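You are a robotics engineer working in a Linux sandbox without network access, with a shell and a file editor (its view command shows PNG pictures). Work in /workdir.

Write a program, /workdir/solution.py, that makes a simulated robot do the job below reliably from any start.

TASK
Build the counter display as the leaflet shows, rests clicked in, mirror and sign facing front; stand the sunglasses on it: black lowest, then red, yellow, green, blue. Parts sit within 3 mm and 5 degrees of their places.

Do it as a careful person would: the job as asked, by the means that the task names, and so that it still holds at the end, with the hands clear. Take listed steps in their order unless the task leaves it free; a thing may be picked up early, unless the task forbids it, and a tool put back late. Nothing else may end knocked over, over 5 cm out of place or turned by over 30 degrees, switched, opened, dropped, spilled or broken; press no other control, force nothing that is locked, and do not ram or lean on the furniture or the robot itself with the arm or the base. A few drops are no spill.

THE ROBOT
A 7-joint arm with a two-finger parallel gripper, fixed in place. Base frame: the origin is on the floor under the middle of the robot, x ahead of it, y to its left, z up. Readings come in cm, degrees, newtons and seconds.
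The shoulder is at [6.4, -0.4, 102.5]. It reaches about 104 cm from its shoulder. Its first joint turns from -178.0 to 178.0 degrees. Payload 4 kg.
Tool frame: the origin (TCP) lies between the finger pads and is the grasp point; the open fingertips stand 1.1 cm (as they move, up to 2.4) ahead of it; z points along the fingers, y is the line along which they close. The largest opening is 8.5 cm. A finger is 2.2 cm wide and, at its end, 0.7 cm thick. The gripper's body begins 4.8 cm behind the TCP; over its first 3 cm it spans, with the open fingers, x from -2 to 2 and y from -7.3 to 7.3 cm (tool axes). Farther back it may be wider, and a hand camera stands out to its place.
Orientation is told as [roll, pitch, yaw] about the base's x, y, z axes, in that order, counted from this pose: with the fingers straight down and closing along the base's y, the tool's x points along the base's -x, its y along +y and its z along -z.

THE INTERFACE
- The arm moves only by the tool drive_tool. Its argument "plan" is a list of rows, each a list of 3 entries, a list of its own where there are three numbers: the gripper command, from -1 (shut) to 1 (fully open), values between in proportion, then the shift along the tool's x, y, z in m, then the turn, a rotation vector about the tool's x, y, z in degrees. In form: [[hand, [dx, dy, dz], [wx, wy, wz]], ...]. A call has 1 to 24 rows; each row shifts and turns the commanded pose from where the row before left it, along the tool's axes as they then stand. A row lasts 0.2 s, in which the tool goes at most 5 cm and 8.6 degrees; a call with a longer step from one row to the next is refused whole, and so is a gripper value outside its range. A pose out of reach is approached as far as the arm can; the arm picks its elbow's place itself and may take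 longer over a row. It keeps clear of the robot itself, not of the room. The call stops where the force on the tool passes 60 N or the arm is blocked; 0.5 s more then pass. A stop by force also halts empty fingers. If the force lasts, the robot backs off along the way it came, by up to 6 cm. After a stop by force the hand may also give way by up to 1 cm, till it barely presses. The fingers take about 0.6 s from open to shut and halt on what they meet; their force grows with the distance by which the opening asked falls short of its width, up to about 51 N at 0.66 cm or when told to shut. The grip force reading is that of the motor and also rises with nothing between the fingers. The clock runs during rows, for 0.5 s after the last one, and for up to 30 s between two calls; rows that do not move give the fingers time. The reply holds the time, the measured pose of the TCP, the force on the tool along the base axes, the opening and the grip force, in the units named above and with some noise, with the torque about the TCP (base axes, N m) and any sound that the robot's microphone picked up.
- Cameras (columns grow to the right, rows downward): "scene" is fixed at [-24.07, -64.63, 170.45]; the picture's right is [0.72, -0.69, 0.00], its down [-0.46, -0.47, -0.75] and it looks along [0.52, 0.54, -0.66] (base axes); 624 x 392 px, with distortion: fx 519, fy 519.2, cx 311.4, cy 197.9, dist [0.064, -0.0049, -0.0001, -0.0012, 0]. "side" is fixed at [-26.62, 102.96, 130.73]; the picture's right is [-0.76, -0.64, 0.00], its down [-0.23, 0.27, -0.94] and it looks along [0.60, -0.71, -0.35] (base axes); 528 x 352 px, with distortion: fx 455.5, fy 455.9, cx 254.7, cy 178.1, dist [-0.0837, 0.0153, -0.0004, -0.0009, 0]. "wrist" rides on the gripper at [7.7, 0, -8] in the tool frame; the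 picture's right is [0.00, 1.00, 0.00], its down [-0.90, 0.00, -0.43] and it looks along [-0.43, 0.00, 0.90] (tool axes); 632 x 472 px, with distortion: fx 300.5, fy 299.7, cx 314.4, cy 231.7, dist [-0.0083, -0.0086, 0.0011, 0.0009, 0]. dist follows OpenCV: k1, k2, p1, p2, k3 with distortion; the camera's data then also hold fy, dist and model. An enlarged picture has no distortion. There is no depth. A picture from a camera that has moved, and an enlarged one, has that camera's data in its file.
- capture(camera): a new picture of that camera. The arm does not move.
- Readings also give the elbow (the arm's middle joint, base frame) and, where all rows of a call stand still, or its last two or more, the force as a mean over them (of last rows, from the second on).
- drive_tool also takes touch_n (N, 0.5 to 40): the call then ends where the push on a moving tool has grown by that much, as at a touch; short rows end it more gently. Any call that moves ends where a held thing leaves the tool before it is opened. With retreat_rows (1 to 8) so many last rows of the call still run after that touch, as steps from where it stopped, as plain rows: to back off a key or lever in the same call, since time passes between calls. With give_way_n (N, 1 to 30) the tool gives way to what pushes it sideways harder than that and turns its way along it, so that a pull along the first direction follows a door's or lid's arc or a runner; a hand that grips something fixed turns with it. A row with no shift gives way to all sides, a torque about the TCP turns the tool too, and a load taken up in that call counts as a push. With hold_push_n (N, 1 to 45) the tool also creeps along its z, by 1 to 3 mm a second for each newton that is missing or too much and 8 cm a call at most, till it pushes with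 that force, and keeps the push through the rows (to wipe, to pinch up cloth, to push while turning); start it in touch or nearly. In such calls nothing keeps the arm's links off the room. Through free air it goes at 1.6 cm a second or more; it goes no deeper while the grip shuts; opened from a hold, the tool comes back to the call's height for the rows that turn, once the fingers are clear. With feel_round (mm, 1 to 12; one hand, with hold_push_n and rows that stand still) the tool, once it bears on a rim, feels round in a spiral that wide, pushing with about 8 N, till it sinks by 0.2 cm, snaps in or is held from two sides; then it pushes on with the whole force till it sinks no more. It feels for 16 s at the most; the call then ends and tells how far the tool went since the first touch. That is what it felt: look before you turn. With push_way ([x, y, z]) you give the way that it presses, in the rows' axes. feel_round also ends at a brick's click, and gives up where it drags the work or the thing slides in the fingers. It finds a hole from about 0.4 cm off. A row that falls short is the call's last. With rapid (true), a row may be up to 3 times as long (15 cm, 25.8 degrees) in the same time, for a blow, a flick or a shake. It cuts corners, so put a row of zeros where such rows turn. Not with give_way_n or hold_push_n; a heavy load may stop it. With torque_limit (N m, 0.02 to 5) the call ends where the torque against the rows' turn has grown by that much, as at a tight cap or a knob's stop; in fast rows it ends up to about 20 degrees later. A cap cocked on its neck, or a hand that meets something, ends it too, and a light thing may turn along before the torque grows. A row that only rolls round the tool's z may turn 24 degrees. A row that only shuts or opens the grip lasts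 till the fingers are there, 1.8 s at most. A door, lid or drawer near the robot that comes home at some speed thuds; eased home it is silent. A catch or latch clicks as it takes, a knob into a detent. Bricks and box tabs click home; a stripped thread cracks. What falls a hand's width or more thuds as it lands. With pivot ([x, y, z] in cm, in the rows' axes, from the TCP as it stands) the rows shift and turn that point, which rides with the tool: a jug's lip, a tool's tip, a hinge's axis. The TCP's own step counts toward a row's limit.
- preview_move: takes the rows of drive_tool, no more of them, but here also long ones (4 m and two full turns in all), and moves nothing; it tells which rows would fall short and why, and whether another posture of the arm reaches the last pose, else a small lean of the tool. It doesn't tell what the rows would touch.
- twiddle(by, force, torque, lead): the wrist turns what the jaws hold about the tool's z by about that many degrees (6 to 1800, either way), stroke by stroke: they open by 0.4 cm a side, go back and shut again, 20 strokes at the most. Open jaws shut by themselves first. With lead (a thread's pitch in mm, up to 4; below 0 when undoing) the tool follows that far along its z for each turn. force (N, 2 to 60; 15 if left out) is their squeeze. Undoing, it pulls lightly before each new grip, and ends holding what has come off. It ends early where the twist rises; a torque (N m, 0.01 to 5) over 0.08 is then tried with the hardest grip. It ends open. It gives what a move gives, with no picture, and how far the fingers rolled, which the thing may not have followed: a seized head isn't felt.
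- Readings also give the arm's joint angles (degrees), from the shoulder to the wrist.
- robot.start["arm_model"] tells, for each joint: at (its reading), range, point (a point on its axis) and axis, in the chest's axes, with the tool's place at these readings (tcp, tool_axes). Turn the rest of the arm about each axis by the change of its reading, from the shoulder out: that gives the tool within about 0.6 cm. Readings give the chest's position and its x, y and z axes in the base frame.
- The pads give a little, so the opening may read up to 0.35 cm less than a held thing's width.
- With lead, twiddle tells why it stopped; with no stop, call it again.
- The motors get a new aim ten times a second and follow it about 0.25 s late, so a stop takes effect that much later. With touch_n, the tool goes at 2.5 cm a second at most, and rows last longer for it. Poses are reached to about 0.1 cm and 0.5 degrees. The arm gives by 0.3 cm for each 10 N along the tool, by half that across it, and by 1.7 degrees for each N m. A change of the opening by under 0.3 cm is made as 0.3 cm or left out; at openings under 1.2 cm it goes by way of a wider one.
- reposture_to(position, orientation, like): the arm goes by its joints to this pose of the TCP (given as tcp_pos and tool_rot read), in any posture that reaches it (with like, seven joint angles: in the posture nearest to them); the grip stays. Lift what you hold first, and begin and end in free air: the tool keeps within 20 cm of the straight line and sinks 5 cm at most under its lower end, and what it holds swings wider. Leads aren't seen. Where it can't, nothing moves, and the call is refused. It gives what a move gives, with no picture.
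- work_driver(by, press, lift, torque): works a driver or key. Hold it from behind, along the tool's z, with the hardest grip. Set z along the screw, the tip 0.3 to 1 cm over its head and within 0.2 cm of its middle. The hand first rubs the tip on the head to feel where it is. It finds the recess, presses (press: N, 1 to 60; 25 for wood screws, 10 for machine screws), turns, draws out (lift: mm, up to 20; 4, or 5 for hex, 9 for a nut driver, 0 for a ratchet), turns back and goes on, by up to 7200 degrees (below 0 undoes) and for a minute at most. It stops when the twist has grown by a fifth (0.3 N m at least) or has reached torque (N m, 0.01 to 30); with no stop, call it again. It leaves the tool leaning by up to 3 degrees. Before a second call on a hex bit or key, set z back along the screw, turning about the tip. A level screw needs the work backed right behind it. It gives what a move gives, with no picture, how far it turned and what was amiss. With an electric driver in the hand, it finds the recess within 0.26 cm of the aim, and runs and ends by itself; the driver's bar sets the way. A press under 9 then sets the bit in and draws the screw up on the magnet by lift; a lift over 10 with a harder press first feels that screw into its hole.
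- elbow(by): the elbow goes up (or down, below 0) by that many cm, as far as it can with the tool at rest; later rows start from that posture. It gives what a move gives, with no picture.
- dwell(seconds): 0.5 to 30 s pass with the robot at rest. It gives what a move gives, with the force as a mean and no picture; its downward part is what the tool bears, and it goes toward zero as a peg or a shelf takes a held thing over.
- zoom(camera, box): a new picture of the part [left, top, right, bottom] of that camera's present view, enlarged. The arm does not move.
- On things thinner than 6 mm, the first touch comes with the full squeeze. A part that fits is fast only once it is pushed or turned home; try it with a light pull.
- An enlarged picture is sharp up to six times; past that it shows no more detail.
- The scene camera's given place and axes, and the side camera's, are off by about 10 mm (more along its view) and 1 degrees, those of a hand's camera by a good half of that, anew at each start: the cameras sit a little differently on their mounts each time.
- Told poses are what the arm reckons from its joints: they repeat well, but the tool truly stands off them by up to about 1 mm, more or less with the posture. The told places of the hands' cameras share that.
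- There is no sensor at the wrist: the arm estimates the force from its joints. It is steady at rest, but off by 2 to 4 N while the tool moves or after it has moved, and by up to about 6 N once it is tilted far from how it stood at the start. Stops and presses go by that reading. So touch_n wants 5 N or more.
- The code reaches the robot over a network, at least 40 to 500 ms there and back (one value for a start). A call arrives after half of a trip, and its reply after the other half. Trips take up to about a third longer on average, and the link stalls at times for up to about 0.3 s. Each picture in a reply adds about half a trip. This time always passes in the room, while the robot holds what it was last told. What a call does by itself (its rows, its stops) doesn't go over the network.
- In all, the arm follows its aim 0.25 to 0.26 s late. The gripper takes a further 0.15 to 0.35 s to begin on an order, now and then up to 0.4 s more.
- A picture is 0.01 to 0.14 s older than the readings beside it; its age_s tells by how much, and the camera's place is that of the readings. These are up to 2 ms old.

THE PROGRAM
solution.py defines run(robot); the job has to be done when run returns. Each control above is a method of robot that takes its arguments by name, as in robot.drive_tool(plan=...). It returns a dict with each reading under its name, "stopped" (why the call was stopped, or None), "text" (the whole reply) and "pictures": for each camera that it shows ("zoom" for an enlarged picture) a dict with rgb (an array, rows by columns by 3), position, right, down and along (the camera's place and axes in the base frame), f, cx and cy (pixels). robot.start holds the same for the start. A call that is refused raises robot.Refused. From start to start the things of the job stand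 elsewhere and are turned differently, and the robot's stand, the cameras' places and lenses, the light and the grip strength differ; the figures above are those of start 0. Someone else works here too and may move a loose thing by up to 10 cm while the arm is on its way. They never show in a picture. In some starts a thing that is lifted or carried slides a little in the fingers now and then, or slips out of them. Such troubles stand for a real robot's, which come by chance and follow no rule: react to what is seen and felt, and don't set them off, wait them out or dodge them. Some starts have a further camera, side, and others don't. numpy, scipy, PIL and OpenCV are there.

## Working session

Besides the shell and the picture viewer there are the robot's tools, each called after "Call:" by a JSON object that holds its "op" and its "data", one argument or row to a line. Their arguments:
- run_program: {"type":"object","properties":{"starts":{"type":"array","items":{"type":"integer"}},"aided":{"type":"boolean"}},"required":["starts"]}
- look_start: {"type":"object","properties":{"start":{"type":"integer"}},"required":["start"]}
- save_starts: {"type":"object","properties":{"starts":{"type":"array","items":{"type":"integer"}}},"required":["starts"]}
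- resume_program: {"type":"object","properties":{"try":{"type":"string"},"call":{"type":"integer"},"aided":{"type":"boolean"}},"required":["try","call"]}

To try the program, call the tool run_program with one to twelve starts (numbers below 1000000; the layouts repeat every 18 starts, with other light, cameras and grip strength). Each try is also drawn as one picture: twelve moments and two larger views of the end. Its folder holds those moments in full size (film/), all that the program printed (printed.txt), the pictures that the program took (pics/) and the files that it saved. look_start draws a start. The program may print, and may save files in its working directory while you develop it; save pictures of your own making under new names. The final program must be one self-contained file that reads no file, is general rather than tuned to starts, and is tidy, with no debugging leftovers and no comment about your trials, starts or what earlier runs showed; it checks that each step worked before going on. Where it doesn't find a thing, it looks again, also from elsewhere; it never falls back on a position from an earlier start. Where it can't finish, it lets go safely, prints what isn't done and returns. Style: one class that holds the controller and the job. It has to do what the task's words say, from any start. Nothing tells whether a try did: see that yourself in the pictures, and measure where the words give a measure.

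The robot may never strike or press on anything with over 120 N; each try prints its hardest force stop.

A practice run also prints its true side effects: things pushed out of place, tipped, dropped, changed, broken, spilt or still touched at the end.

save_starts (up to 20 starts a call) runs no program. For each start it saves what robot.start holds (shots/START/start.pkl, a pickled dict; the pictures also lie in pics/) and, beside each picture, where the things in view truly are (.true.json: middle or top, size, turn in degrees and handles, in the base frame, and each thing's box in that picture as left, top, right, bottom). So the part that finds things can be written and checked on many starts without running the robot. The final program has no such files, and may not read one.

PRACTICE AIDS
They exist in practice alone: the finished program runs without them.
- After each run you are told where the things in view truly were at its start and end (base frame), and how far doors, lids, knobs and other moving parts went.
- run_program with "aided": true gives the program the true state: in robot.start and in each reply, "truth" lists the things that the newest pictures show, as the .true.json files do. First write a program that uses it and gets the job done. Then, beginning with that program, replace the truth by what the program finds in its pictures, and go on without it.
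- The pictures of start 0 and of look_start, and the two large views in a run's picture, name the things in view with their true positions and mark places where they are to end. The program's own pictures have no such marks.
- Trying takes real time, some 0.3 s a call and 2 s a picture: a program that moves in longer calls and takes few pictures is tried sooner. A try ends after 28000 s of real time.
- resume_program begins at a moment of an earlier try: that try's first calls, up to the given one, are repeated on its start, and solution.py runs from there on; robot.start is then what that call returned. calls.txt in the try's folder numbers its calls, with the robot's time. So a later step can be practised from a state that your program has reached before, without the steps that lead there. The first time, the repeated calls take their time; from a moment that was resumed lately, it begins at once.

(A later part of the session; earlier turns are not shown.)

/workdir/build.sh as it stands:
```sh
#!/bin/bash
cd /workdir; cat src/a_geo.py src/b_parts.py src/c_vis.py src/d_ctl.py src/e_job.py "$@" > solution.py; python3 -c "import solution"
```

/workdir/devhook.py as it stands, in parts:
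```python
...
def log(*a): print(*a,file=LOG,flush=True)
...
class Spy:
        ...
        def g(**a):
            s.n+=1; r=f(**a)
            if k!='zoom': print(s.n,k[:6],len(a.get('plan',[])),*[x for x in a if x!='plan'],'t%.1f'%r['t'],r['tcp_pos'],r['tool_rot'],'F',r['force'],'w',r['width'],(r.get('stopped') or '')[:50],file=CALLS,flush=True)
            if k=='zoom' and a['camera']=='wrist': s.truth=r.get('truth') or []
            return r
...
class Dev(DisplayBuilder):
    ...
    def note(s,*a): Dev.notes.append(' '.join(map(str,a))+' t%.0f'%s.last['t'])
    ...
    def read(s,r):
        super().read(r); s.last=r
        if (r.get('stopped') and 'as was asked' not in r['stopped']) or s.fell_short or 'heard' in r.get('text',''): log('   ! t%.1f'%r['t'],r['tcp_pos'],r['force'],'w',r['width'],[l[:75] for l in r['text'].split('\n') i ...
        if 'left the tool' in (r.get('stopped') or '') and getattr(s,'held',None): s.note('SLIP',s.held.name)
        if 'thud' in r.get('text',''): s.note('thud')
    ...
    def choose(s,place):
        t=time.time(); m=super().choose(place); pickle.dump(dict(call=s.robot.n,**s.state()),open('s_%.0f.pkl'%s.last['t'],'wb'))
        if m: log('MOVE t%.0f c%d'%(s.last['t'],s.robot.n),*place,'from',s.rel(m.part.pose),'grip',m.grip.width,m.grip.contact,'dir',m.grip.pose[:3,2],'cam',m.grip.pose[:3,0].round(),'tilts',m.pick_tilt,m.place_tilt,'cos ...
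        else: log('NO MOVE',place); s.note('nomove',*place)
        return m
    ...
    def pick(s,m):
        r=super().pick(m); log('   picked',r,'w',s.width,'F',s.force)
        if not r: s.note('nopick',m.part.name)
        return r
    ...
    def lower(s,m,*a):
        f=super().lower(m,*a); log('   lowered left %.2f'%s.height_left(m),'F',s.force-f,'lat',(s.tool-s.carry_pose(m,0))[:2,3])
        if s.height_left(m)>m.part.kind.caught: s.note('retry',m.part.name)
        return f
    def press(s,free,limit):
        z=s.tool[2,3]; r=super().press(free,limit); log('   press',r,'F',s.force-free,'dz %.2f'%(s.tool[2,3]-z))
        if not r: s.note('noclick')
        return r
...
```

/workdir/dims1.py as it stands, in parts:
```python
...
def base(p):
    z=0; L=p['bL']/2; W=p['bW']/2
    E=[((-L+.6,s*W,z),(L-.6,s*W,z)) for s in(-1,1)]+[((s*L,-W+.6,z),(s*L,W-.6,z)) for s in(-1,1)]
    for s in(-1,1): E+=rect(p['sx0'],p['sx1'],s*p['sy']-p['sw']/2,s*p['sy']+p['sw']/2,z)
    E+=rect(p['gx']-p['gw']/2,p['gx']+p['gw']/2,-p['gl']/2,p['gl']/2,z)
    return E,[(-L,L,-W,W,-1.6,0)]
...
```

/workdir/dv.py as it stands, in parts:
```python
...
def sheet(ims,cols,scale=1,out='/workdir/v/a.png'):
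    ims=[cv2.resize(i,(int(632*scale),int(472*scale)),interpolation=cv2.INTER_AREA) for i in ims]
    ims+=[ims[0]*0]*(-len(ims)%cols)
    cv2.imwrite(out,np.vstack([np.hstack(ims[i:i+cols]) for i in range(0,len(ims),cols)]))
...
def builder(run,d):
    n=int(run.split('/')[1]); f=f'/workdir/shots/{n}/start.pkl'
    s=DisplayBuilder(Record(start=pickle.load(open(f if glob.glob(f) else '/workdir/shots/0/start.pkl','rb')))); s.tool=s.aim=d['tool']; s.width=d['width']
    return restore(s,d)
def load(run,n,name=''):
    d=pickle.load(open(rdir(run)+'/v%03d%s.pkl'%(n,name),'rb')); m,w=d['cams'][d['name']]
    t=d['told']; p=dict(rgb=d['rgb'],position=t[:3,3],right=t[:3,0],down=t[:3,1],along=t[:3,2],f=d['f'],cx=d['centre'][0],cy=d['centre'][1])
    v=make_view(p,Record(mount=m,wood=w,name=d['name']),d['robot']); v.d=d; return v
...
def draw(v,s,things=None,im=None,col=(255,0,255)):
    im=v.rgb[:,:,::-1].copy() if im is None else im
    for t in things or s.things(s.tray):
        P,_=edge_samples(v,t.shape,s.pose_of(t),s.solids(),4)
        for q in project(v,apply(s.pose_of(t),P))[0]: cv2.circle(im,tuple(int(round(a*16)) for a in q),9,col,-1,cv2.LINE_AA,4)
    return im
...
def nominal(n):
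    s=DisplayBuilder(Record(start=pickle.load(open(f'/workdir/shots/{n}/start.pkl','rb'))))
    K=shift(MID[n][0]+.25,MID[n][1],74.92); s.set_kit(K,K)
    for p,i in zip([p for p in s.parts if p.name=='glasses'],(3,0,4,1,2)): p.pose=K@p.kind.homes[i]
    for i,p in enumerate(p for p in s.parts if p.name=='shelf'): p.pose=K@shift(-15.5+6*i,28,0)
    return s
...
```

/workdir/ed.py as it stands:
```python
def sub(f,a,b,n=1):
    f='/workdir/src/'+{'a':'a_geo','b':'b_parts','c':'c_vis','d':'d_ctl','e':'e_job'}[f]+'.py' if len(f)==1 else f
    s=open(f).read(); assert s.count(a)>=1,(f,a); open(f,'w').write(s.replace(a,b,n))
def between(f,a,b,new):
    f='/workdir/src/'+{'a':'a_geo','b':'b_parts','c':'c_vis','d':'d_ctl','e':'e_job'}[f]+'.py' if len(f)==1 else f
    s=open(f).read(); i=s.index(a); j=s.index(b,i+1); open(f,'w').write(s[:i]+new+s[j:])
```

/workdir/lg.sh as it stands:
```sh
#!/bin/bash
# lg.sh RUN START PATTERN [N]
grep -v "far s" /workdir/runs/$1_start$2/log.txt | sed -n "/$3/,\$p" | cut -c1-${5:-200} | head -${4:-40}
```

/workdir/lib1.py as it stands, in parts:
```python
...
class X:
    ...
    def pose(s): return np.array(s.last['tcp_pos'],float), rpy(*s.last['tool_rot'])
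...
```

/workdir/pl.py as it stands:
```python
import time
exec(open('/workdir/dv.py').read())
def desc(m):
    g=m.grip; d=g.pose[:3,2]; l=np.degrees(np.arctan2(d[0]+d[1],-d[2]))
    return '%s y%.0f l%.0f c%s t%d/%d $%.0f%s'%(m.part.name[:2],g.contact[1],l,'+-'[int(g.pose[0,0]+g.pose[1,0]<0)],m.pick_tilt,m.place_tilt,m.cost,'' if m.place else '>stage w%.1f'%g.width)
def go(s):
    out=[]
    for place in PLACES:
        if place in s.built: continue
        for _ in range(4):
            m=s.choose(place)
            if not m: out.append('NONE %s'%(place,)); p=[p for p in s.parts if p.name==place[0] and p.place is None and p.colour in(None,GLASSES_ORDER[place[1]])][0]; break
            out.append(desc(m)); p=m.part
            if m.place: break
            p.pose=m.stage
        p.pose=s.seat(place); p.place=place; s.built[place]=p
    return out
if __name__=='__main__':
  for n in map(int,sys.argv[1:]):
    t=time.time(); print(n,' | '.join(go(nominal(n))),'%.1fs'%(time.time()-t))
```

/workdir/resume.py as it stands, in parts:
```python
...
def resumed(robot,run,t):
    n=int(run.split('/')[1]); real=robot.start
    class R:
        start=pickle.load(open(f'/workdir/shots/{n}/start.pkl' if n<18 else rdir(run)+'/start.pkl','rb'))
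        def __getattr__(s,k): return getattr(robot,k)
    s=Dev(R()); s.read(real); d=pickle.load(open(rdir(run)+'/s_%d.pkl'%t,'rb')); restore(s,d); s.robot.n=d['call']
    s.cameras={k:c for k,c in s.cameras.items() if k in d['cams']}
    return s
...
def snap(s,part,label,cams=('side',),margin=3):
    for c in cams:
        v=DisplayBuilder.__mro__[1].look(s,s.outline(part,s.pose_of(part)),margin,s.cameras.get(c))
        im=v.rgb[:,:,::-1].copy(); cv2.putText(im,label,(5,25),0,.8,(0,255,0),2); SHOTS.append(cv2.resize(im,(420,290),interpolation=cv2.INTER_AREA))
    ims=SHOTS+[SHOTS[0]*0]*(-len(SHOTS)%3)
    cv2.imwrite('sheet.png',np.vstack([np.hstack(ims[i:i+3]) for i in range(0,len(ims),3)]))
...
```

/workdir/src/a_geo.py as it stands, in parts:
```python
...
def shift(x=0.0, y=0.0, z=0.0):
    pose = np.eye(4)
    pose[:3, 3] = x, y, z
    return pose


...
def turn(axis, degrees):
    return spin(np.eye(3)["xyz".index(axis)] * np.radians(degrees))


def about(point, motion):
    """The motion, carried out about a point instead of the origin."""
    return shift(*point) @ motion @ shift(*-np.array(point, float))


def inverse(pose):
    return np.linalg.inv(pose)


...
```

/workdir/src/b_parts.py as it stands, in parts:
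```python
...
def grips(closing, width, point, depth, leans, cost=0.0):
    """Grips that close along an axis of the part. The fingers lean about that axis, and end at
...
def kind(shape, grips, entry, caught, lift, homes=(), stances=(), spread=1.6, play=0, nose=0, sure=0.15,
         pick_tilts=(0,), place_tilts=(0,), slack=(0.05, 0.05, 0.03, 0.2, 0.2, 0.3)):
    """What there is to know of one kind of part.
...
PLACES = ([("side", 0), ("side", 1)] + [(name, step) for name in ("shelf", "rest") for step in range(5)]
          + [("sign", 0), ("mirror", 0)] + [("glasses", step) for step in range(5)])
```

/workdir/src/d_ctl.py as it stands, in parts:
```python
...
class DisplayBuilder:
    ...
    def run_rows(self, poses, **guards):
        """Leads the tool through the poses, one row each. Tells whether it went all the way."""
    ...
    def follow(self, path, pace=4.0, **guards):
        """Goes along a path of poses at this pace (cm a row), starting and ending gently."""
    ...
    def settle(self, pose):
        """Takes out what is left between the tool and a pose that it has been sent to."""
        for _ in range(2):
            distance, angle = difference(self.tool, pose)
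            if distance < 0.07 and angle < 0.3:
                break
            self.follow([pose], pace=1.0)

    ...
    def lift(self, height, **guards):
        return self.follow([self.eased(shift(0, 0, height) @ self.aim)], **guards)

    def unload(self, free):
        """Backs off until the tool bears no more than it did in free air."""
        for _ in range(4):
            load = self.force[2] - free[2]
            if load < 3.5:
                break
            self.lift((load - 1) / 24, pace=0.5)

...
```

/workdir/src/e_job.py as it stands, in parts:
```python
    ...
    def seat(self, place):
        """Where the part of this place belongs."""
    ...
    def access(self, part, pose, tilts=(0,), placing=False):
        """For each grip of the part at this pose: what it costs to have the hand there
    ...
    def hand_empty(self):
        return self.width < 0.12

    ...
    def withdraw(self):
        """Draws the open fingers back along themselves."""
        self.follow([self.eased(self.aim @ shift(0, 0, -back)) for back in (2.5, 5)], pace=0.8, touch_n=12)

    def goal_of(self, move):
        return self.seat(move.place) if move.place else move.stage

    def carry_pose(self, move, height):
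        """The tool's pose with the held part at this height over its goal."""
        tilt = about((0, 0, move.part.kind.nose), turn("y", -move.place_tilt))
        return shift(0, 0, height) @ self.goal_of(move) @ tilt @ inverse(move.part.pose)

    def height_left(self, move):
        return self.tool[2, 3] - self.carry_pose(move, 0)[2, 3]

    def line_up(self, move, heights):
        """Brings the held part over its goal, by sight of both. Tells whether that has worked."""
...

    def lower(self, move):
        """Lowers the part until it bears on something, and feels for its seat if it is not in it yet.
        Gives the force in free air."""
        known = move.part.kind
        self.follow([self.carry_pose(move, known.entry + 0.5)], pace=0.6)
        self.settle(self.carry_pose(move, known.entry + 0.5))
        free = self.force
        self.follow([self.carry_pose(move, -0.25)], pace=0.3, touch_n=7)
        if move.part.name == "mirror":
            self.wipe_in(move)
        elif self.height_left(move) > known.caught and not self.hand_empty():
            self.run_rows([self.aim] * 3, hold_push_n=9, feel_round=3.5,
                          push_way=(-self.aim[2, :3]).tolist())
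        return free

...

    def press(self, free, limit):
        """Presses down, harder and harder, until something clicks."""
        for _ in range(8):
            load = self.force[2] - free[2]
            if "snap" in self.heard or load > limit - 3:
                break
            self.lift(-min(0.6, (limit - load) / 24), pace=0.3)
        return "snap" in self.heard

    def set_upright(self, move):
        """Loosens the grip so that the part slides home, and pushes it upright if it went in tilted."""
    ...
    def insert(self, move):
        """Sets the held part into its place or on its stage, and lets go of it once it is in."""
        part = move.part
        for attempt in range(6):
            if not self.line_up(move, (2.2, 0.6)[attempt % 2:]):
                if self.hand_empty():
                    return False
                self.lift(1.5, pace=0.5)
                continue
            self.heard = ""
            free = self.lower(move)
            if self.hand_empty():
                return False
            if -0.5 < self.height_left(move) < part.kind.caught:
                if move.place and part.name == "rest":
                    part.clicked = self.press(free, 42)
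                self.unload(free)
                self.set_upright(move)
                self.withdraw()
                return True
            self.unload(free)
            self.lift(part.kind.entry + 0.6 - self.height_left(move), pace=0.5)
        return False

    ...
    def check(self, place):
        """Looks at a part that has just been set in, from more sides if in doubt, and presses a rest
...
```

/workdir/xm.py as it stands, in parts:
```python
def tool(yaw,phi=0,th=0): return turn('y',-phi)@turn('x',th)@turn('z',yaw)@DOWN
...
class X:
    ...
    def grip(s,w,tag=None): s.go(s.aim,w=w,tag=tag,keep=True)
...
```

```bash
cd /workdir && ls runs/019_start0 | head -20; ls runs/019_start0/film | head; ls v | head -50; for s in 0 3 13; do echo == $s; ./lg.sh 019 $s "MOVE.*mirror" 26 220; done
```

```text
calls.txt
film
film.png
log.txt
moves.txt
pics
printed.txt
s_106.pkl
s_112.pkl
s_143.pkl
s_168.pkl
s_195.pkl
s_223.pkl
s_250.pkl
s_308.pkl
s_360.pkl
s_411.pkl
s_446.pkl
s_495.pkl
s_524.pkl
00_0s.png
01_45s.png
02_70s.png
03_106s.png
04_150s.png
05_212s.png
06_266s.png
07_402s.png
08_569s.png
09_741s.png
a.png
b.png
== 0
MOVE t524 c361 mirror 0 from [14.59 -28.46 0.09 | -0.0 -0.2 0.0] grip 0.3 [ 0.   -3.   10.25] dir [ 0.  0. -1.] cam [-0. -1.  0.] tilts 0 0 cost 0.8 
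   v67 t532 c364 q [-12  52  28  51 -22  82 -57] w 2.29
   seen mirror True 0.79/0.50 148 [0.11 0.05 0.00 | -0.0 -0.5 -0.2] TRUE[-0.17 -0.16 -0.06] y-90 t0
   picked True w 0.29 F [ 0.4 -0.9 -1.8]
   v68 t543 c370 q [ 16  40  30  45 -19  99 -85] w 0.29
   disp True 0.65 870 [-0.13 0.11 -0.04 | 0.0 0.0 0.0] TRUE[-0.01 -0.08 -0.13] y-90 t0 TRUE[-0.01 -0.09 -0.17] y-90 t0
   held True 0.71/0.67 0.72/0.70 343 [0.12 -0.05 0.03 | 0.1 -0.3 -0.1] slid [0.08 -0.10 0.07 | 0.1 -0.1 -0.0] TRUE[-0.08 -0.13 -0.06] y-90 t0
   v69 t545 c374 q [ 17  39  30  49 -19  95 -84] w 0.29
   disp True 0.64 975 [0.02 0.02 -0.02 | 0.0 0.0 0.0] TRUE[-0.02 -0.13 -0.12] y-90 t0 TRUE[-0.03 -0.1  -0.15] y-90 t0
   held True 0.70/0.68 0.70/0.67 363 [0.03 0.01 0.01 | 0.1 0.0 0.0] slid [0.03 0.01 0.01 | 0.1 0.1 0.0] TRUE[-0.07 -0.05 -0.05] y-90 t0
   lowered left 2.57 F [ 4.8 -0.3  1.5] lat [-0.31 -0.03]
   v70 t564 c393 q [ 17  39  30  49 -18  95 -84] w 0.29
   disp True 0.65 975 [-0.01 -0.03 0.01 | 0.0 0.0 0.1] TRUE[ 0.01 -0.09 -0.13] y-90 t0 TRUE[-0.02 -0.08 -0.16] y-90 t0
   held True 0.69/0.67 0.70/0.67 367 [0.02 0.05 0.05 | 0.3 -0.2 0.1] slid [-0.02 0.03 0.10 | 0.1 0.0 0.1] TRUE[-0.13 -0.1  -0.13] y-90 t0
   lowered left 2.55 F [ 4.2 -0.2 -1.5] lat [-0.26 -0.  ]
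   v71 t581 c410 q [ 16  40  30  46 -18  98 -86] w 0.29
   disp True 0.64 869 [-0.01 0.03 -0.02 | 0.0 0.0 -0.1] TRUE[ 0.01 -0.12 -0.1 ] y-90 t0 TRUE[ 0.02 -0.11 -0.14] y-90 t0
   held True 0.72/0.68 0.72/0.68 346 [-0.10 -0.05 -0.03 | -0.3 0.3 0.1] slid [-0.08 -0.05 -0.05 | -0.3 0.3 0.1] TRUE[-0.02 -0.08 -0.08] y-90 t1
   v72 t583 c414 q [ 16  39  29  49 -18  95 -84] w 0.29
   disp True 0.65 979 [0.01 0.01 -0.01 | 0.0 0.0 -0.0] TRUE[-0.01 -0.11 -0.1 ] y-90 t0 TRUE[ 0.   -0.11 -0.14] y-90 t0
   held True 0.71/0.68 0.70/0.68 368 [-0.02 -0.03 -0.02 | -0.1 0.2 -0.1] slid [0.01 -0.02 -0.04 | 0.0 0.1 -0.1] TRUE[-0.05 -0.1  -0.05] y-90 t0
   lowered left 1.29 F [-2.1  2.  -0.7] lat [ 0.02 -0.38]
   v73 t603 c433 q [ 17  39  29  50 -18  95 -85] w 0.29
   disp True 0.65 983 [-0.01 0.01 0.01 | 0.0 0.0 -0.0] TRUE[ 0.01 -0.15 -0.1 ] y-90 t0 TRUE[ 0.01 -0.11 -0.14] y-90 t0
   held True 0.72/0.68 0.72/0.69 386 [-0.04 0.05 0.01 | 0.2 0.1 0.0] slid [-0.03 0.06 0.00 | 0.2 0.1 0.0] TRUE[-0.07 -0.12 -0.03] y-90 t0
   lowered left 2.51 F [ 3.9 -0.2  1.1] lat [-0.32 -0.  ]
== 3
MOVE t618 c407 mirror 0 from [14.57 -28.50 0.09 | 0.0 -0.2 -0.1] grip 0.3 [ 0.   -3.   10.25] dir [ 0.  0. -1.] cam [-0. -1.  0.] tilts 2 7 cost 3.6 
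   v78 t626 c410 q [ -2  63  47  29 -42  93 -67] w 2.28
   seen mirror True 0.66/0.43 148 [0.31 0.02 -0.00 | -0.0 -1.3 -0.1] TRUE[-0.21  0.06  0.07] y-90 t0
   picked True w 0.29 F [-1.1  0.9 -0.5]
   v79 t638 c417 q [ 19  55  49  16 -42 106 -96] w 0.29
   disp True 0.64 963 [0.00 0.07 0.02 | 0.0 0.0 -0.1] TRUE[-0.02  0.   -0.05] y-90 t0 TRUE[-0.    0.   -0.04] y-90 t0
   held True 0.64/0.63 0.66/0.64 315 [0.17 -0.00 0.04 | 0.2 -0.3 -0.3] slid [0.14 -0.04 0.11 | 0.1 -0.2 -0.2] TRUE[-0.11  0.04  0.01] y-90 t8
   v80 t641 c421 q [ 21  55  49  20 -41 104 -95] w 0.29
   disp True 0.65 1056 [-0.01 0.01 0.00 | 0.0 0.0 0.0] TRUE[-0.01 -0.02 -0.06] y-90 t0 TRUE[ 0.01  0.01 -0.05] y-90 t0
   held True 0.64/0.61 0.64/0.59 334 [0.00 0.03 0.02 | 0.0 0.2 -0.3] slid [-0.03 0.06 0.07 | -0.3 0.3 -0.3] TRUE[-0.19  0.01  0.07] y-90 t7
   lowered left 2.58 F [ 1.2 -0.7  1.2] lat [-0.35  0.08]
   v81 t660 c440 q [ 20  55  48  19 -40 104 -94] w 0.29
   disp True 0.65 1039 [0.02 -0.02 0.00 | 0.0 0.0 -0.0] TRUE[-0.04 -0.01 -0.06] y-90 t0 TRUE[-0.    0.02 -0.05] y-90 t0
   held True 0.65/0.60 0.64/0.59 336 [-0.01 -0.02 -0.01 | -0.2 0.1 -0.1] slid [-0.02 -0.00 -0.01 | -0.3 0.1 -0.1] TRUE[-0.19  0.05  0.01] y-89 t7
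   lowered left 2.59 F [ 2.6 -0.9  1.1] lat [-0.35 -0.02]
   v82 t680 c459 q [ 21  53  47  20 -39 104 -94] w 0.29
   disp True 0.65 1004 [-0.06 -0.00 0.01 | 0.0 0.0 0.1] TRUE[-0.09  0.   -0.07] y-90 t0 TRUE[ 0.04  0.02 -0.06] y-90 t0
   held True 0.61/0.50 0.60/0.48 317 [0.05 -0.06 0.01 | -0.1 -0.2 -0.2] slid [0.09 -0.13 0.02 | -0.3 -0.3 -0.2] TRUE[-0.25  0.12  0.04] y-89 t9
   v83 t682 c463 q [ 21  54  47  22 -39 102 -94] w 0.29
   disp True 0.64 1075 [0.03 0.03 -0.01 | 0.0 0.0 -0.0] TRUE[-0.11 -0.02 -0.06] y-90 t0 TRUE[ 0.01  0.01 -0.05] y-90 t0
   held True 0.63/0.54 0.63/0.54 337 [-0.00 0.08 -0.00 | 0.1 0.1 0.1] slid [-0.03 0.13 0.00 | 0.1 0.1 0.2] TRUE[-0.21  0.04  0.  ] y-89 t7
   lowered left 2.44 F [2.5 0.1 2.9] lat [-0.31  0.03]
   v84 t700 c481 q [ 20  55  46  19 -38 104 -95] w 0.29
   disp True 0.64 1032 [-0.05 -0.02 0.00 | 0.0 0.0 -0.1] TRUE[-0.07 -0.02 -0.07] y-90 t0 TRUE[-0.03  0.01 -0.05] y-90 t0
   held True 0.62/0.55 0.64/0.57 338 [-0.02 0.07 0.03 | 0.3 0.1 -0.1] slid [-0.05 0.10 0.06 | 0.2 0.1 0.0] TRUE[-0.18  0.06 -0.01] y-89 t7
   lowered left 2.55 F [1.6 0.8 1. ] lat [-0.4   0.04]
== 13
MOVE t568 c352 mirror 0 from [14.57 -28.51 0.09 | -0.0 -0.2 -0.0] grip 0.3 [ 0.   -3.44 10.39] dir [ 0.   -0.59 -0.81] cam [-0. -1.  1.] tilts 4 13 cost 12.8 
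   v66 t573 c354 q [  0  71  13  20  24  84 -89] w 2.28
   seen mirror True 0.40/0.26 127 [-0.19 0.01 0.00 | 0.0 -0.4 -0.1] TRUE[-0.44 -0.21  0.06] y-88 t0
   picked True w 0.29 F [-0.6  1.2 -2.1]
   v67 t587 c361 q [  23   58   17   18   24  100 -101] w 0.29
   disp True 0.71 819 [-0.14 -0.04 -0.00 | 0.0 0.0 -0.1] TRUE[-0.06 -0.08  0.02] y-88 t0 TRUE[ 0.02 -0.05  0.03] y-88 t0
   held True 0.66/0.54 0.73/0.65 305 [0.10 -0.28 -0.08 | -0.0 -0.0 0.1] slid [0.10 -0.28 -0.08 | -0.0 -0.0 0.1] TRUE[-0.11  0.02  0.15] y-88 t13
   v68 t590 c365 q [  23   57   14   24   27   97 -104] w 0.29
   disp True 0.70 812 [0.03 0.01 0.02 | 0.0 0.0 0.1] TRUE[-0.07 -0.1   0.  ] y-88 t0 TRUE[-0.01 -0.06  0.  ] y-88 t0
   held True 0.64/0.56 0.68/0.60 328 [0.07 0.04 0.06 | 0.3 -0.2 0.0] slid [0.05 0.06 0.10 | 0.2 -0.1 0.1] TRUE[-0.19  0.07  0.16] y-88 t13
   lowered left 2.52 F [4.3 0.3 2.7] lat [-0.36 -0.01]
   v69 t612 c383 q [  23   57   14   23   27   97 -104] w 0.29
   disp True 0.69 807 [-0.09 0.00 -0.01 | 0.0 0.0 -0.0] TRUE[ 0.03 -0.1   0.01] y-88 t0 TRUE[-0.02 -0.07  0.01] y-88 t0
   held True 0.68/0.60 0.68/0.61 322 [-0.08 0.03 -0.04 | -0.0 0.2 0.0] slid [-0.07 0.04 -0.06 | -0.1 0.2 -0.0] TRUE[-0.18 -0.01  0.06] y-88 t13
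   lowered left 2.28 F [ 2.7  0.3 -0.7] lat [-0.22 -0.03]
   v70 t635 c402 q [  23   58   15   19   26  100 -102] w 0.29
   disp True 0.69 818 [-0.01 0.03 -0.05 | 0.0 0.0 -0.0] TRUE[ 0.04 -0.03  0.07] y-88 t0 TRUE[ 0.   -0.12  0.07] y-88 t0
   held True 0.71/0.63 0.72/0.65 308 [0.02 0.06 0.03 | 0.4 -0.0 -0.1] slid [0.03 0.06 0.03 | 0.6 -0.0 -0.1] TRUE[-0.18  0.05  0.1 ] y-88 t13
   v71 t638 c406 q [  24   56   15   26   27   96 -105] w 0.29
   disp True 0.69 807 [-0.02 0.00 0.01 | 0.0 0.0 0.0] TRUE[ 0.06 -0.03  0.06] y-88 t0 TRUE[-0.   -0.14  0.05] y-88 t0
   held True 0.68/0.60 0.68/0.59 324 [-0.02 -0.01 -0.01 | 0.0 0.1 -0.1] slid [-0.01 -0.03 -0.03 | 0.3 0.1 -0.1] TRUE[-0.17  0.06  0.16] y-88 t13
   lowered left 2.35 F [ 6.5 -0.1 -1.3] lat [-0.28 -0.01]
   v72 t661 c425 q [  24   56   15   25   26   96 -104] w 0.29
   disp True 0.70 802 [-0.02 -0.05 0.03 | 0.0 0.0 -0.1] TRUE[-0.03  0.01  0.03] y-88 t0 TRUE[ 0.01 -0.07  0.02] y-88 t0
   held True 0.69/0.61 0.70/0.63 323 [0.04 0.12 0.04 | 0.6 -0.2 0.2] slid [0.03 0.13 0.05 | 0.7 -0.2 0.2] TRUE[-0.19 -0.04  0.08] y-87 t13
   lowered left 2.56 F [ 3.  -0.4  1.5] lat [-0.36 -0.01]
```

```bash
cd /workdir && cat > t.py <<'E'
exec(open('/workdir/dv.py').read())
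ims=[]
for run,n,name in [('019/0',69,''),('019/3',80,''),('019/13',68,''),('019/0',69,'side')]:
    v=load(run,n,name); s=builder(run,v.d)
    ims.append(draw(v,s,[s.held,s.built['side',0],s.built['side',1]]))
sheet(ims,2,1.15)
E
python3 t.py; grep -n "" runs/019_start0/moves.txt | sed -n '/:37[0-9] /,+22p' | cut -c1-170 | head -40
```

```text
221:373 drive_ 3 t545.3 [63.17, 4.76, 106.61] [0.1, -0.1, 90.2] F [1.0, 0.7, 1.1] w 0.29 
222:377 drive_ 2 t547.1 [63.17, 4.77, 106.54] [0.4, 0.3, 89.6] F [0.3, -0.2, -0.2] w 0.29 
223:378 drive_ 2 t548.1 [63.16, 4.9, 106.51] [0.1, 0.7, 90.1] F [0.2, 0.6, -0.6] w 0.29 
224:379 drive_ 2 t549.0 [63.12, 4.82, 106.49] [0.4, 0.4, 90.7] F [-0.7, 0.9, -1.4] w 0.29 
225:380 drive_ 17 touch_n t551.3 [63.16, 4.76, 104.74] [0.1, 0.0, 90.1] F [0.0, 0.4, 2.5] w 0.29 stopped in row 9: the force on the tool changed by
226:381 drive_ 2 t552.3 [63.19, 4.83, 104.74] [0.1, 0.1, 90.1] F [0.0, -0.4, 2.5] w 0.29 
227:382 drive_ 2 t553.3 [63.26, 4.77, 104.67] [0.1, 0.1, 90.1] F [-0.5, 0.2, 1.4] w 0.29 
228:383 drive_ 2 t554.3 [63.39, 4.77, 104.68] [0.4, 0.1, 90.2] F [-2.5, 0.2, 1.2] w 0.29 
229:384 drive_ 2 t555.2 [63.53, 4.77, 104.74] [0.0, 0.1, 90.1] F [-0.4, -0.4, -0.1] w 0.29 
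230:385 drive_ 2 t556.2 [63.32, 4.8, 104.72] [0.0, 0.1, 90.1] F [0.0, -0.2, 0.4] w 0.29 
231:386 drive_ 2 t557.2 [63.13, 4.79, 104.7] [-0.2, 0.1, 90.1] F [1.1, 0.4, 0.3] w 0.29 
232:387 drive_ 2 t558.2 [63.05, 4.81, 104.7] [-0.3, 0.1, 90.1] F [1.6, 0.1, -0.4] w 0.29 
233:388 drive_ 2 t559.2 [62.96, 4.79, 104.69] [-0.4, 0.1, 90.1] F [3.0, 0.2, -0.1] w 0.29 
234:389 drive_ 2 t560.1 [62.88, 4.77, 104.75] [-0.4, 0.1, 90.4] F [3.7, 0.4, -0.1] w 0.32 
235:390 drive_ 2 t561.1 [62.83, 4.79, 104.78] [-0.5, 0.1, 90.4] F [4.1, 0.6, 0.1] w 0.32 
236:391 drive_ 5 t562.7 [62.72, 4.79, 106.55] [0.1, 0.1, 90.1] F [1.3, -0.1, -1.9] w 0.29 
237:392 drive_ 2 t563.7 [63.11, 4.81, 106.55] [0.1, 0.1, 90.1] F [0.4, -1.1, 0.0] w 0.29 
238:396 drive_ 2 t565.5 [63.11, 4.8, 106.51] [0.6, 0.7, 90.1] F [0.9, -0.1, 0.4] w 0.29 
239:397 drive_ 17 touch_n t567.9 [63.12, 4.79, 104.74] [0.5, 0.1, 90.2] F [1.7, -1.0, 2.3] w 0.29 stopped in row 9: the force on the tool changed by
240:398 drive_ 2 t568.8 [63.26, 4.81, 104.8] [0.5, 0.4, 90.3] F [0.8, 0.6, 3.0] w 0.29 
241:399 drive_ 2 t569.8 [63.25, 4.8, 104.8] [0.5, 0.4, 90.2] F [0.9, 0.6, 2.7] w 0.29 
242:400 drive_ 2 t570.8 [63.39, 4.77, 104.72] [0.6, 0.9, 90.2] F [0.5, 0.3, 1.1] w 0.29 
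243:401 drive_ 2 t571.8 [63.47, 4.81, 104.71] [0.6, 0.6, 90.1] F [-0.3, -1.0, 0.8] w 0.29 
```

View /workdir/v/a.png

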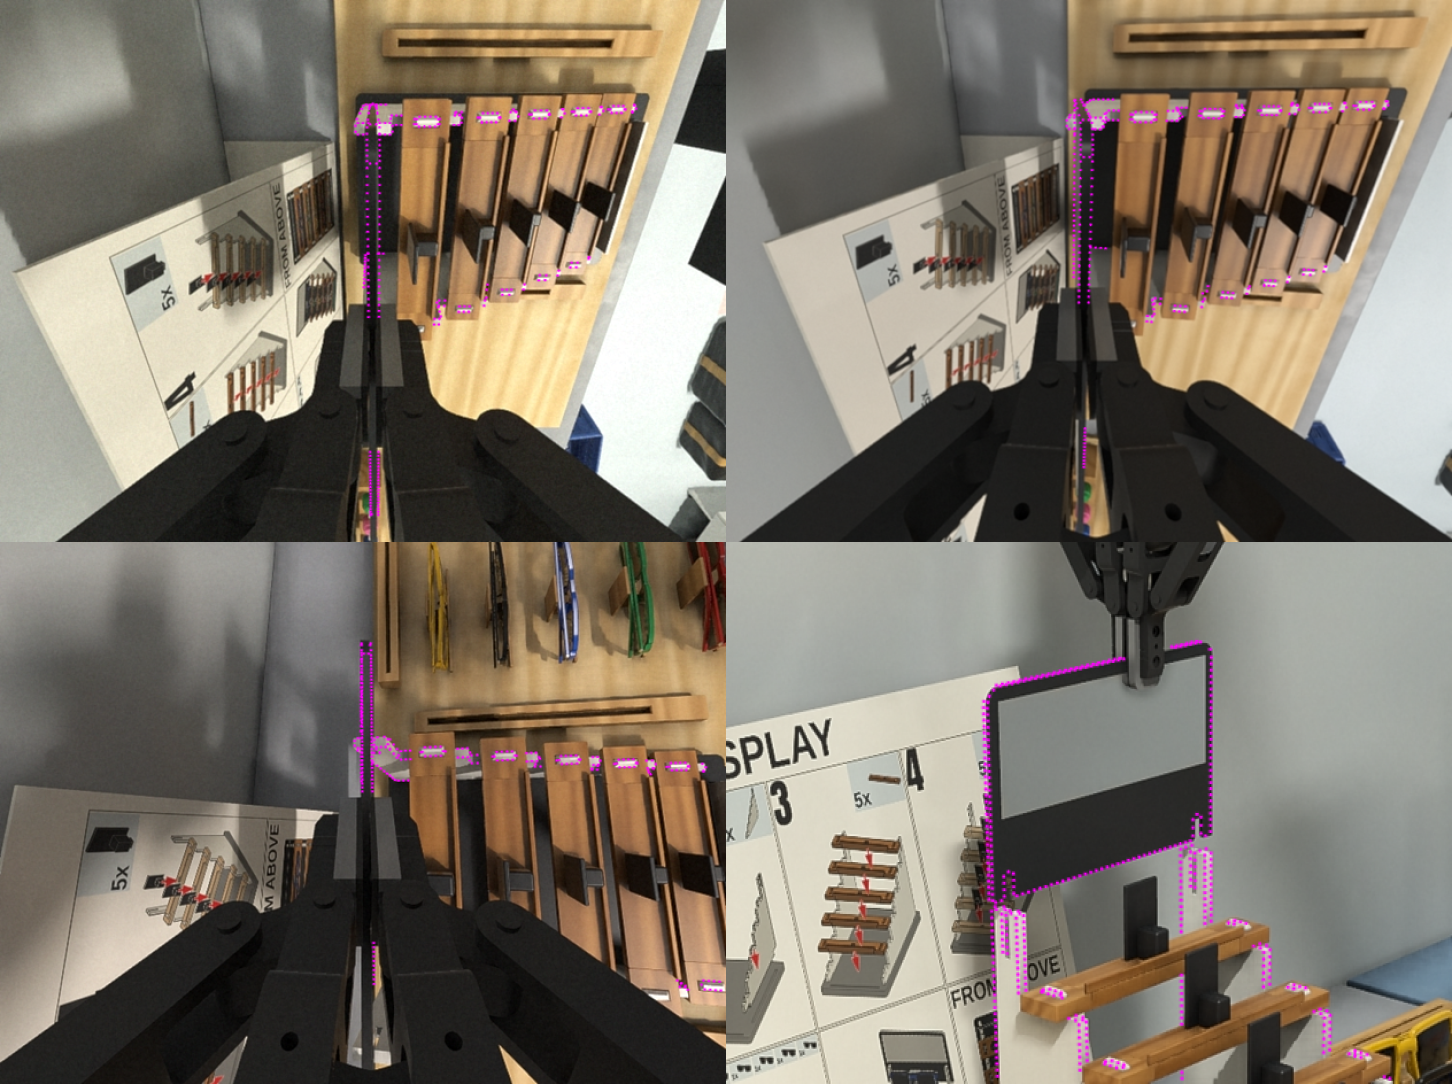

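```bash
cd /workdir
cat > t.py <<'E'
exec(open('/workdir/pl.py').read().split("if __name__")[0])
for n,d in ((0,0),(1,0),(3,0),(5,0),(6,0),(8,0),(13,0),(13,2.5),(13,3.5),(13,4.2)):
    s=nominal(n); s.base.pose=shift(-d)@s.base.pose
    for place in PLACES[:13]:
        p=[p for p in s.parts if p.name==place[0] and p.place is None][0]; p.pose=s.seat(place); p.place=place; s.built[place]=p
    p=[p for p in s.parts if p.name=='mirror'][0]; k=p.kind
    take,pt=s.access(p,p.pose,k.pick_tilts); out=[]
    for t in (0,2,4,6):
        c,_=s.access(p,s.seat(('mirror',0)),(t,),True); tot=c+take+[g.cost for g in k.grips]; i=np.argmin(tot); g=k.grips[i]; dd=g.pose[:3,2]
        out.append('t%d: y%.1f l%.0f pt%d $%.1f'%(t,g.contact[1],np.degrees(np.arctan2(dd[1],-dd[2])),pt[i],tot[i]))
    print(n,d,' | '.join(out))
E
python3 t.py
```

```text
0 0 t0: y-3.0 l0 pt0 $0.8 | t2: y-3.0 l0 pt0 $0.8 | t4: y-3.0 l0 pt0 $0.8 | t6: y-3.0 l0 pt0 $0.8
1 0 t0: y-3.0 l0 pt0 $0.8 | t2: y-3.0 l0 pt0 $0.8 | t4: y-3.0 l0 pt0 $0.8 | t6: y-3.0 l0 pt0 $0.8
3 0 t0: y8.4 l48 pt4 $12.3 | t2: y5.9 l36 pt2 $6.0 | t4: y0.3 l24 pt4 $4.0 | t6: y-5.5 l0 pt2 $2.6
5 0 t0: y-0.6 l-48 pt0 $inf | t2: y8.2 l36 pt4 $11.5 | t4: y5.8 l24 pt4 $5.2 | t6: y-3.0 l0 pt2 $2.0
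6 0 t0: y6.1 l48 pt2 $7.2 | t2: y3.4 l36 pt2 $4.7 | t4: y0.3 l24 pt2 $3.1 | t6: y0.3 l24 pt2 $2.3
8 0 t0: y-0.6 l-48 pt0 $inf | t2: y-0.6 l-48 pt0 $inf | t4: y-0.6 l-48 pt0 $inf | t6: y3.0 l0 pt2 $1.9
13 0 t0: y-0.6 l-48 pt4 $inf | t2: y-0.6 l-48 pt4 $inf | t4: y-0.6 l-48 pt4 $inf | t6: y-0.6 l-48 pt4 $inf
13 2.5 t0: y-0.6 l-48 pt4 $inf | t2: y-0.6 l-48 pt4 $inf | t4: y-0.6 l-48 pt4 $inf | t6: y-0.6 l-48 pt4 $inf
13 3.5 t0: y-0.6 l-48 pt4 $inf | t2: y-0.6 l-48 pt4 $inf | t4: y-0.6 l-48 pt4 $inf | t6: y-0.6 l-48 pt4 $inf
13 4.2 t0: y-0.6 l-48 pt4 $inf | t2: y-0.6 l-48 pt4 $inf | t4: y-0.6 l-48 pt4 $inf | t6: y-0.6 l-48 pt4 $inf
```

```bash
cd /workdir && cat > t.py <<'E'
from ed import *
between('e','    def lower(self, move):','    def press(self, free','''    def hover(self, move, aside=np.eye(4)):
        """Brings the part just over its seat, or beside it. Gives the force in free air."""
        pose = aside @ self.carry_pose(move, move.part.kind.entry + 0.5)
        self.follow([pose], pace=0.6)
        self.settle(pose)
        return self.force

    def touch_down(self, move, aside=np.eye(4)):
        self.follow([aside @ self.carry_pose(move, -0.25)], pace=0.3, touch_n=7)

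    def lower(self, move):
        """Lowers the part until it bears on something, and feels for its seat if it is not in it yet.
        Tells whether it is in, and gives the force in free air."""
        free, caught = self.hover(move), move.part.kind.caught
        self.touch_down(move)
        if self.height_left(move) > caught and not self.hand_empty():
            self.run_rows([self.aim] * 3, hold_push_n=9, feel_round=3.5, push_way=(-self.aim[2, :3]).tolist())
        return -0.5 < self.height_left(move) < caught, free

    def thread(self, move):
        """Sets the mirror on the posts just behind their slots, slides it along itself until its
        notches drop over them, and draws it forward into the slots, the end farther from the hand
        first. Tells whether it is in, and gives the force in free air."""
        goal, near = self.goal_of(move), np.copysign(1, move.grip.contact[1])
        lead = about((0, 8.2 * near, 1.4), turn("x", 0.5 * near) @ turn("z", -0.6 * near))
        aside = goal @ shift(0.6) @ lead @ inverse(goal)
        free = self.hover(move, aside)
        self.touch_down(move, aside)
        if self.height_left(move) > 3.1:
            self.wipe(goal[:3, 1], [0.1] * 5 + [-0.1] * 10, 0.8)
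        if self.height_left(move) > 3.1:
            return False, free
        sunk = self.wipe(goal[:3, 0], [-0.1] * 11, 1.0)
        return sunk > 0.18 or self.height_left(move) < 1.7, free

    def wipe(self, way, steps, enough):
        """Bears down lightly and slides the part step by step, following it down where it drops,
        until it has sunk enough. Gives how far it has sunk."""
        self.lift(-0.3, pace=0.3)
        start = level = self.tool[2, 3]
        for step in steps:
            self.run_rows([shift(*step * way) @ self.aim])
            while level - self.tool[2, 3] > 0.1 and start - self.tool[2, 3] < enough:
                drop, level = level - self.tool[2, 3], self.tool[2, 3]
                self.lift(-drop, pace=0.3)
            if start - self.tool[2, 3] >= enough or self.hand_empty():
                break
        return start - self.tool[2, 3]

''')
sub('e','''            free = self.lower(move)
            if self.hand_empty():
                return False
            if -0.5 < self.height_left(move) < part.kind.caught:
''','''            inside, free = self.thread(move) if move.place == ("mirror", 0) else self.lower(move)
            if self.hand_empty():
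                return False
            if inside:
''')
sub('devhook.py','''        f=super().lower(m,*a); log(''','''        r,f=super().lower(m,*a); log(''')
sub('devhook.py','''        if s.height_left(m)>m.part.kind.caught: s.note('retry',m.part.name)
        return f
''','''        if not r: s.note('retry',m.part.name)
        return r,f
    def thread(s,m):
        r,f=super().thread(m); log('   threaded',r,'left %.2f'%s.height_left(m),'F',s.force-f,'lat',(s.tool-s.carry_pose(m,0))[:2,3])
        if not r: s.note('retry',m.part.name)
        return r,f
    def wipe(s,way,steps,e):
        n=s.robot.n; r=super().wipe(way,steps,e); log('   wipe','xy'[int(abs(way[1])>.5)],'sunk %.2f'%r,'calls',n,s.robot.n); return r
''')
E
python3 t.py; cat > e1.py <<'E'
@guarded
def run(robot):
    n=int(round(robot.start['t']))
    name,t={0:('019/0',524),3:('019/3',618),13:('019/13',568)}[min(((abs(n-b),a) for a,b in ((0,524),(3,618),(13,568))))[1]]
    s=resumed(robot,name,t)
    m=s.choose(('mirror',0)); s.pick(m); p=m.part
    C=('side',) if 'side' in s.cameras else ('scene',)
    for k in range(5):
        s.line_up(m,(2.2,.6)); ok,free=s.thread(m)
        print(k,ok,'%.2f'%s.height_left(m),(s.force-free).round(1))
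        if k==4: break
        s.unload(free); s.lift(4.4-s.height_left(m),pace=.5)
    snap(s,p,'in',C)
    if ok:
        s.unload(free); s.set_upright(m); snap(s,p,'up',C); s.withdraw(); snap(s,p,'away',C)
        s.built[m.place],p.place=p,m.place
        print(s.check(m.place))
E
./build.sh devhook.py resume.py e1.py; rm -f log.txt moves.txt; for s in 0 3 13; do grep -n "t618\|t524\|t568" runs/019_start$s/log.txt | grep MOVE | cut -c1-40; done; sed -n '405,409p' runs/019_start3/calls.txt | cut -c1-100; sed -n '359,363p' runs/019_start0/calls.txt | cut -c1-100;  sed -n '350,354p' runs/019_start13/calls.txt | cut -c1-100
```

```text
322:MOVE t524 c361 mirror 0 from [14.59 
348:MOVE t618 c407 mirror 0 from [14.57 
316:MOVE t568 c352 mirror 0 from [14.57 
405 617.6 s zoom
406 618.0 s zoom
407 618.2 s zoom
408 624.3 s drive_tool
409 626.0 s drive_tool
359 524.2 s zoom
360 524.4 s zoom
361 524.6 s zoom
362 530.6 s drive_tool
363 532.4 s drive_tool
350 567.9 s zoom
351 568.5 s zoom
352 568.9 s zoom
353 573.1 s drive_tool
354 573.4 s zoom
```

```bash
cd /workdir && sed -n '401,405p' runs/019_start3/calls.txt | cut -c1-100; sed -n '356,359p' runs/019_start0/calls.txt | cut -c1-100;  sed -n '347,350p' runs/019_start13/calls.txt | cut -c1-100
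```

```text
401 611.6 s drive_tool
402 612.7 s drive_tool
403 614.6 s drive_tool
404 617.5 s drive_tool
405 617.6 s zoom
356 519.9 s drive_tool
357 521.2 s drive_tool
358 524.1 s drive_tool
359 524.2 s zoom
347 562.9 s drive_tool
348 564.5 s drive_tool
349 567.6 s drive_tool
350 567.9 s zoom
```

Call:
{"op": "resume_program", "data": {
  "try": "019_start3",
  "call": 404,
  "aided": true
}}

```text
start 3: the program ran to its end; ended at 770 s after 149 calls; force stops 0; side effects: none; picture: runs/021_start3/film.png
truly, at the start (base frame, cm): stepped side middle [60.1, 31.2, 84.3], turned -90.0 degrees; stepped side middle [60.1, 3.8, 84.3], turned -90.0 degrees; display shelf middle [44.8, 45.5, 75.6], turned -90.0 degrees; black display sunglasses middle [63.1, -7.7, 77.3], turned -90.0 degrees; display shelf middle [50.8, 45.5, 75.6], turned -90.0 degrees; red display sunglasses middle [45.1, -7.7, 77.3], turned -90.0 degrees; display shelf middle [56.8, 45.5, 75.6], turned -90.0 degrees; yellow display sunglasses middle [69.1, -7.7, 77.3], turned -90.0 degrees; display shelf middle [62.8, 45.5, 75.6], turned -90.0 degrees; green display sunglasses middle [51.1, -7.7, 77.3], turned -90.0 degrees; display shelf middle [68.8, 45.5, 75.6], turned -90.0 degrees; blue display sunglasses middle [57.1, -7.7, 77.3], turned -90.0 degrees; display mirror middle [74.8, -11.0, 80.5], turned -90.0 degrees; name sign middle [74.8, 45.5, 76.7], turned -90.0 degrees; nose rest middle [45.3, -20.5, 77.6], turned -90.0 degrees; nose rest middle [51.3, -20.5, 77.6], turned -90.0 degrees
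truly, at the end (base frame, cm): stepped side middle [61.2, 25.7, 84.7], turned -90.0 degrees; stepped side middle [61.2, 9.3, 84.7], turned -90.0 degrees; display shelf middle [50.5, 17.5, 78.8], turned -90.0 degrees; black display sunglasses middle [63.2, -7.7, 77.3], turned -90.0 degrees; display shelf middle [60.1, 17.5, 84.4], turned -90.0 degrees; red display sunglasses middle [45.2, -7.7, 77.3], turned -90.0 degrees; display shelf middle [55.4, 17.5, 81.6], turned -90.0 degrees; yellow display sunglasses middle [69.2, -7.7, 77.3], turned -90.0 degrees; display shelf middle [65.0, 17.6, 87.2], turned -90.0 degrees; green display sunglasses middle [51.2, -7.7, 77.3], turned -90.0 degrees; display shelf middle [69.8, 17.6, 90.0], turned -90.0 degrees; blue display sunglasses middle [57.2, -7.7, 77.3], turned -90.0 degrees; display mirror middle [73.2, 17.5, 95.8], turned -90.0 degrees; name sign middle [47.1, 17.5, 77.1], turned -90.0 degrees; nose rest middle [50.4, 17.5, 80.8], turned -90.0 degrees; nose rest middle [55.3, 17.5, 83.6], turned -90.0 degrees
0 True 2.12 [2.7 0.9 2.8]
1 False 2.40 [4.4 1.  4.8]
2 False 2.38 [4.9 0.9 4.6]
3 False 2.39 [ 5.2 -0.2  2.8]
4 True 2.08 [ 4.5 -0.6  5.9]
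True
notes ['retry mirror t684', 'retry mirror t709', 'retry mirror t735'] real 372
```

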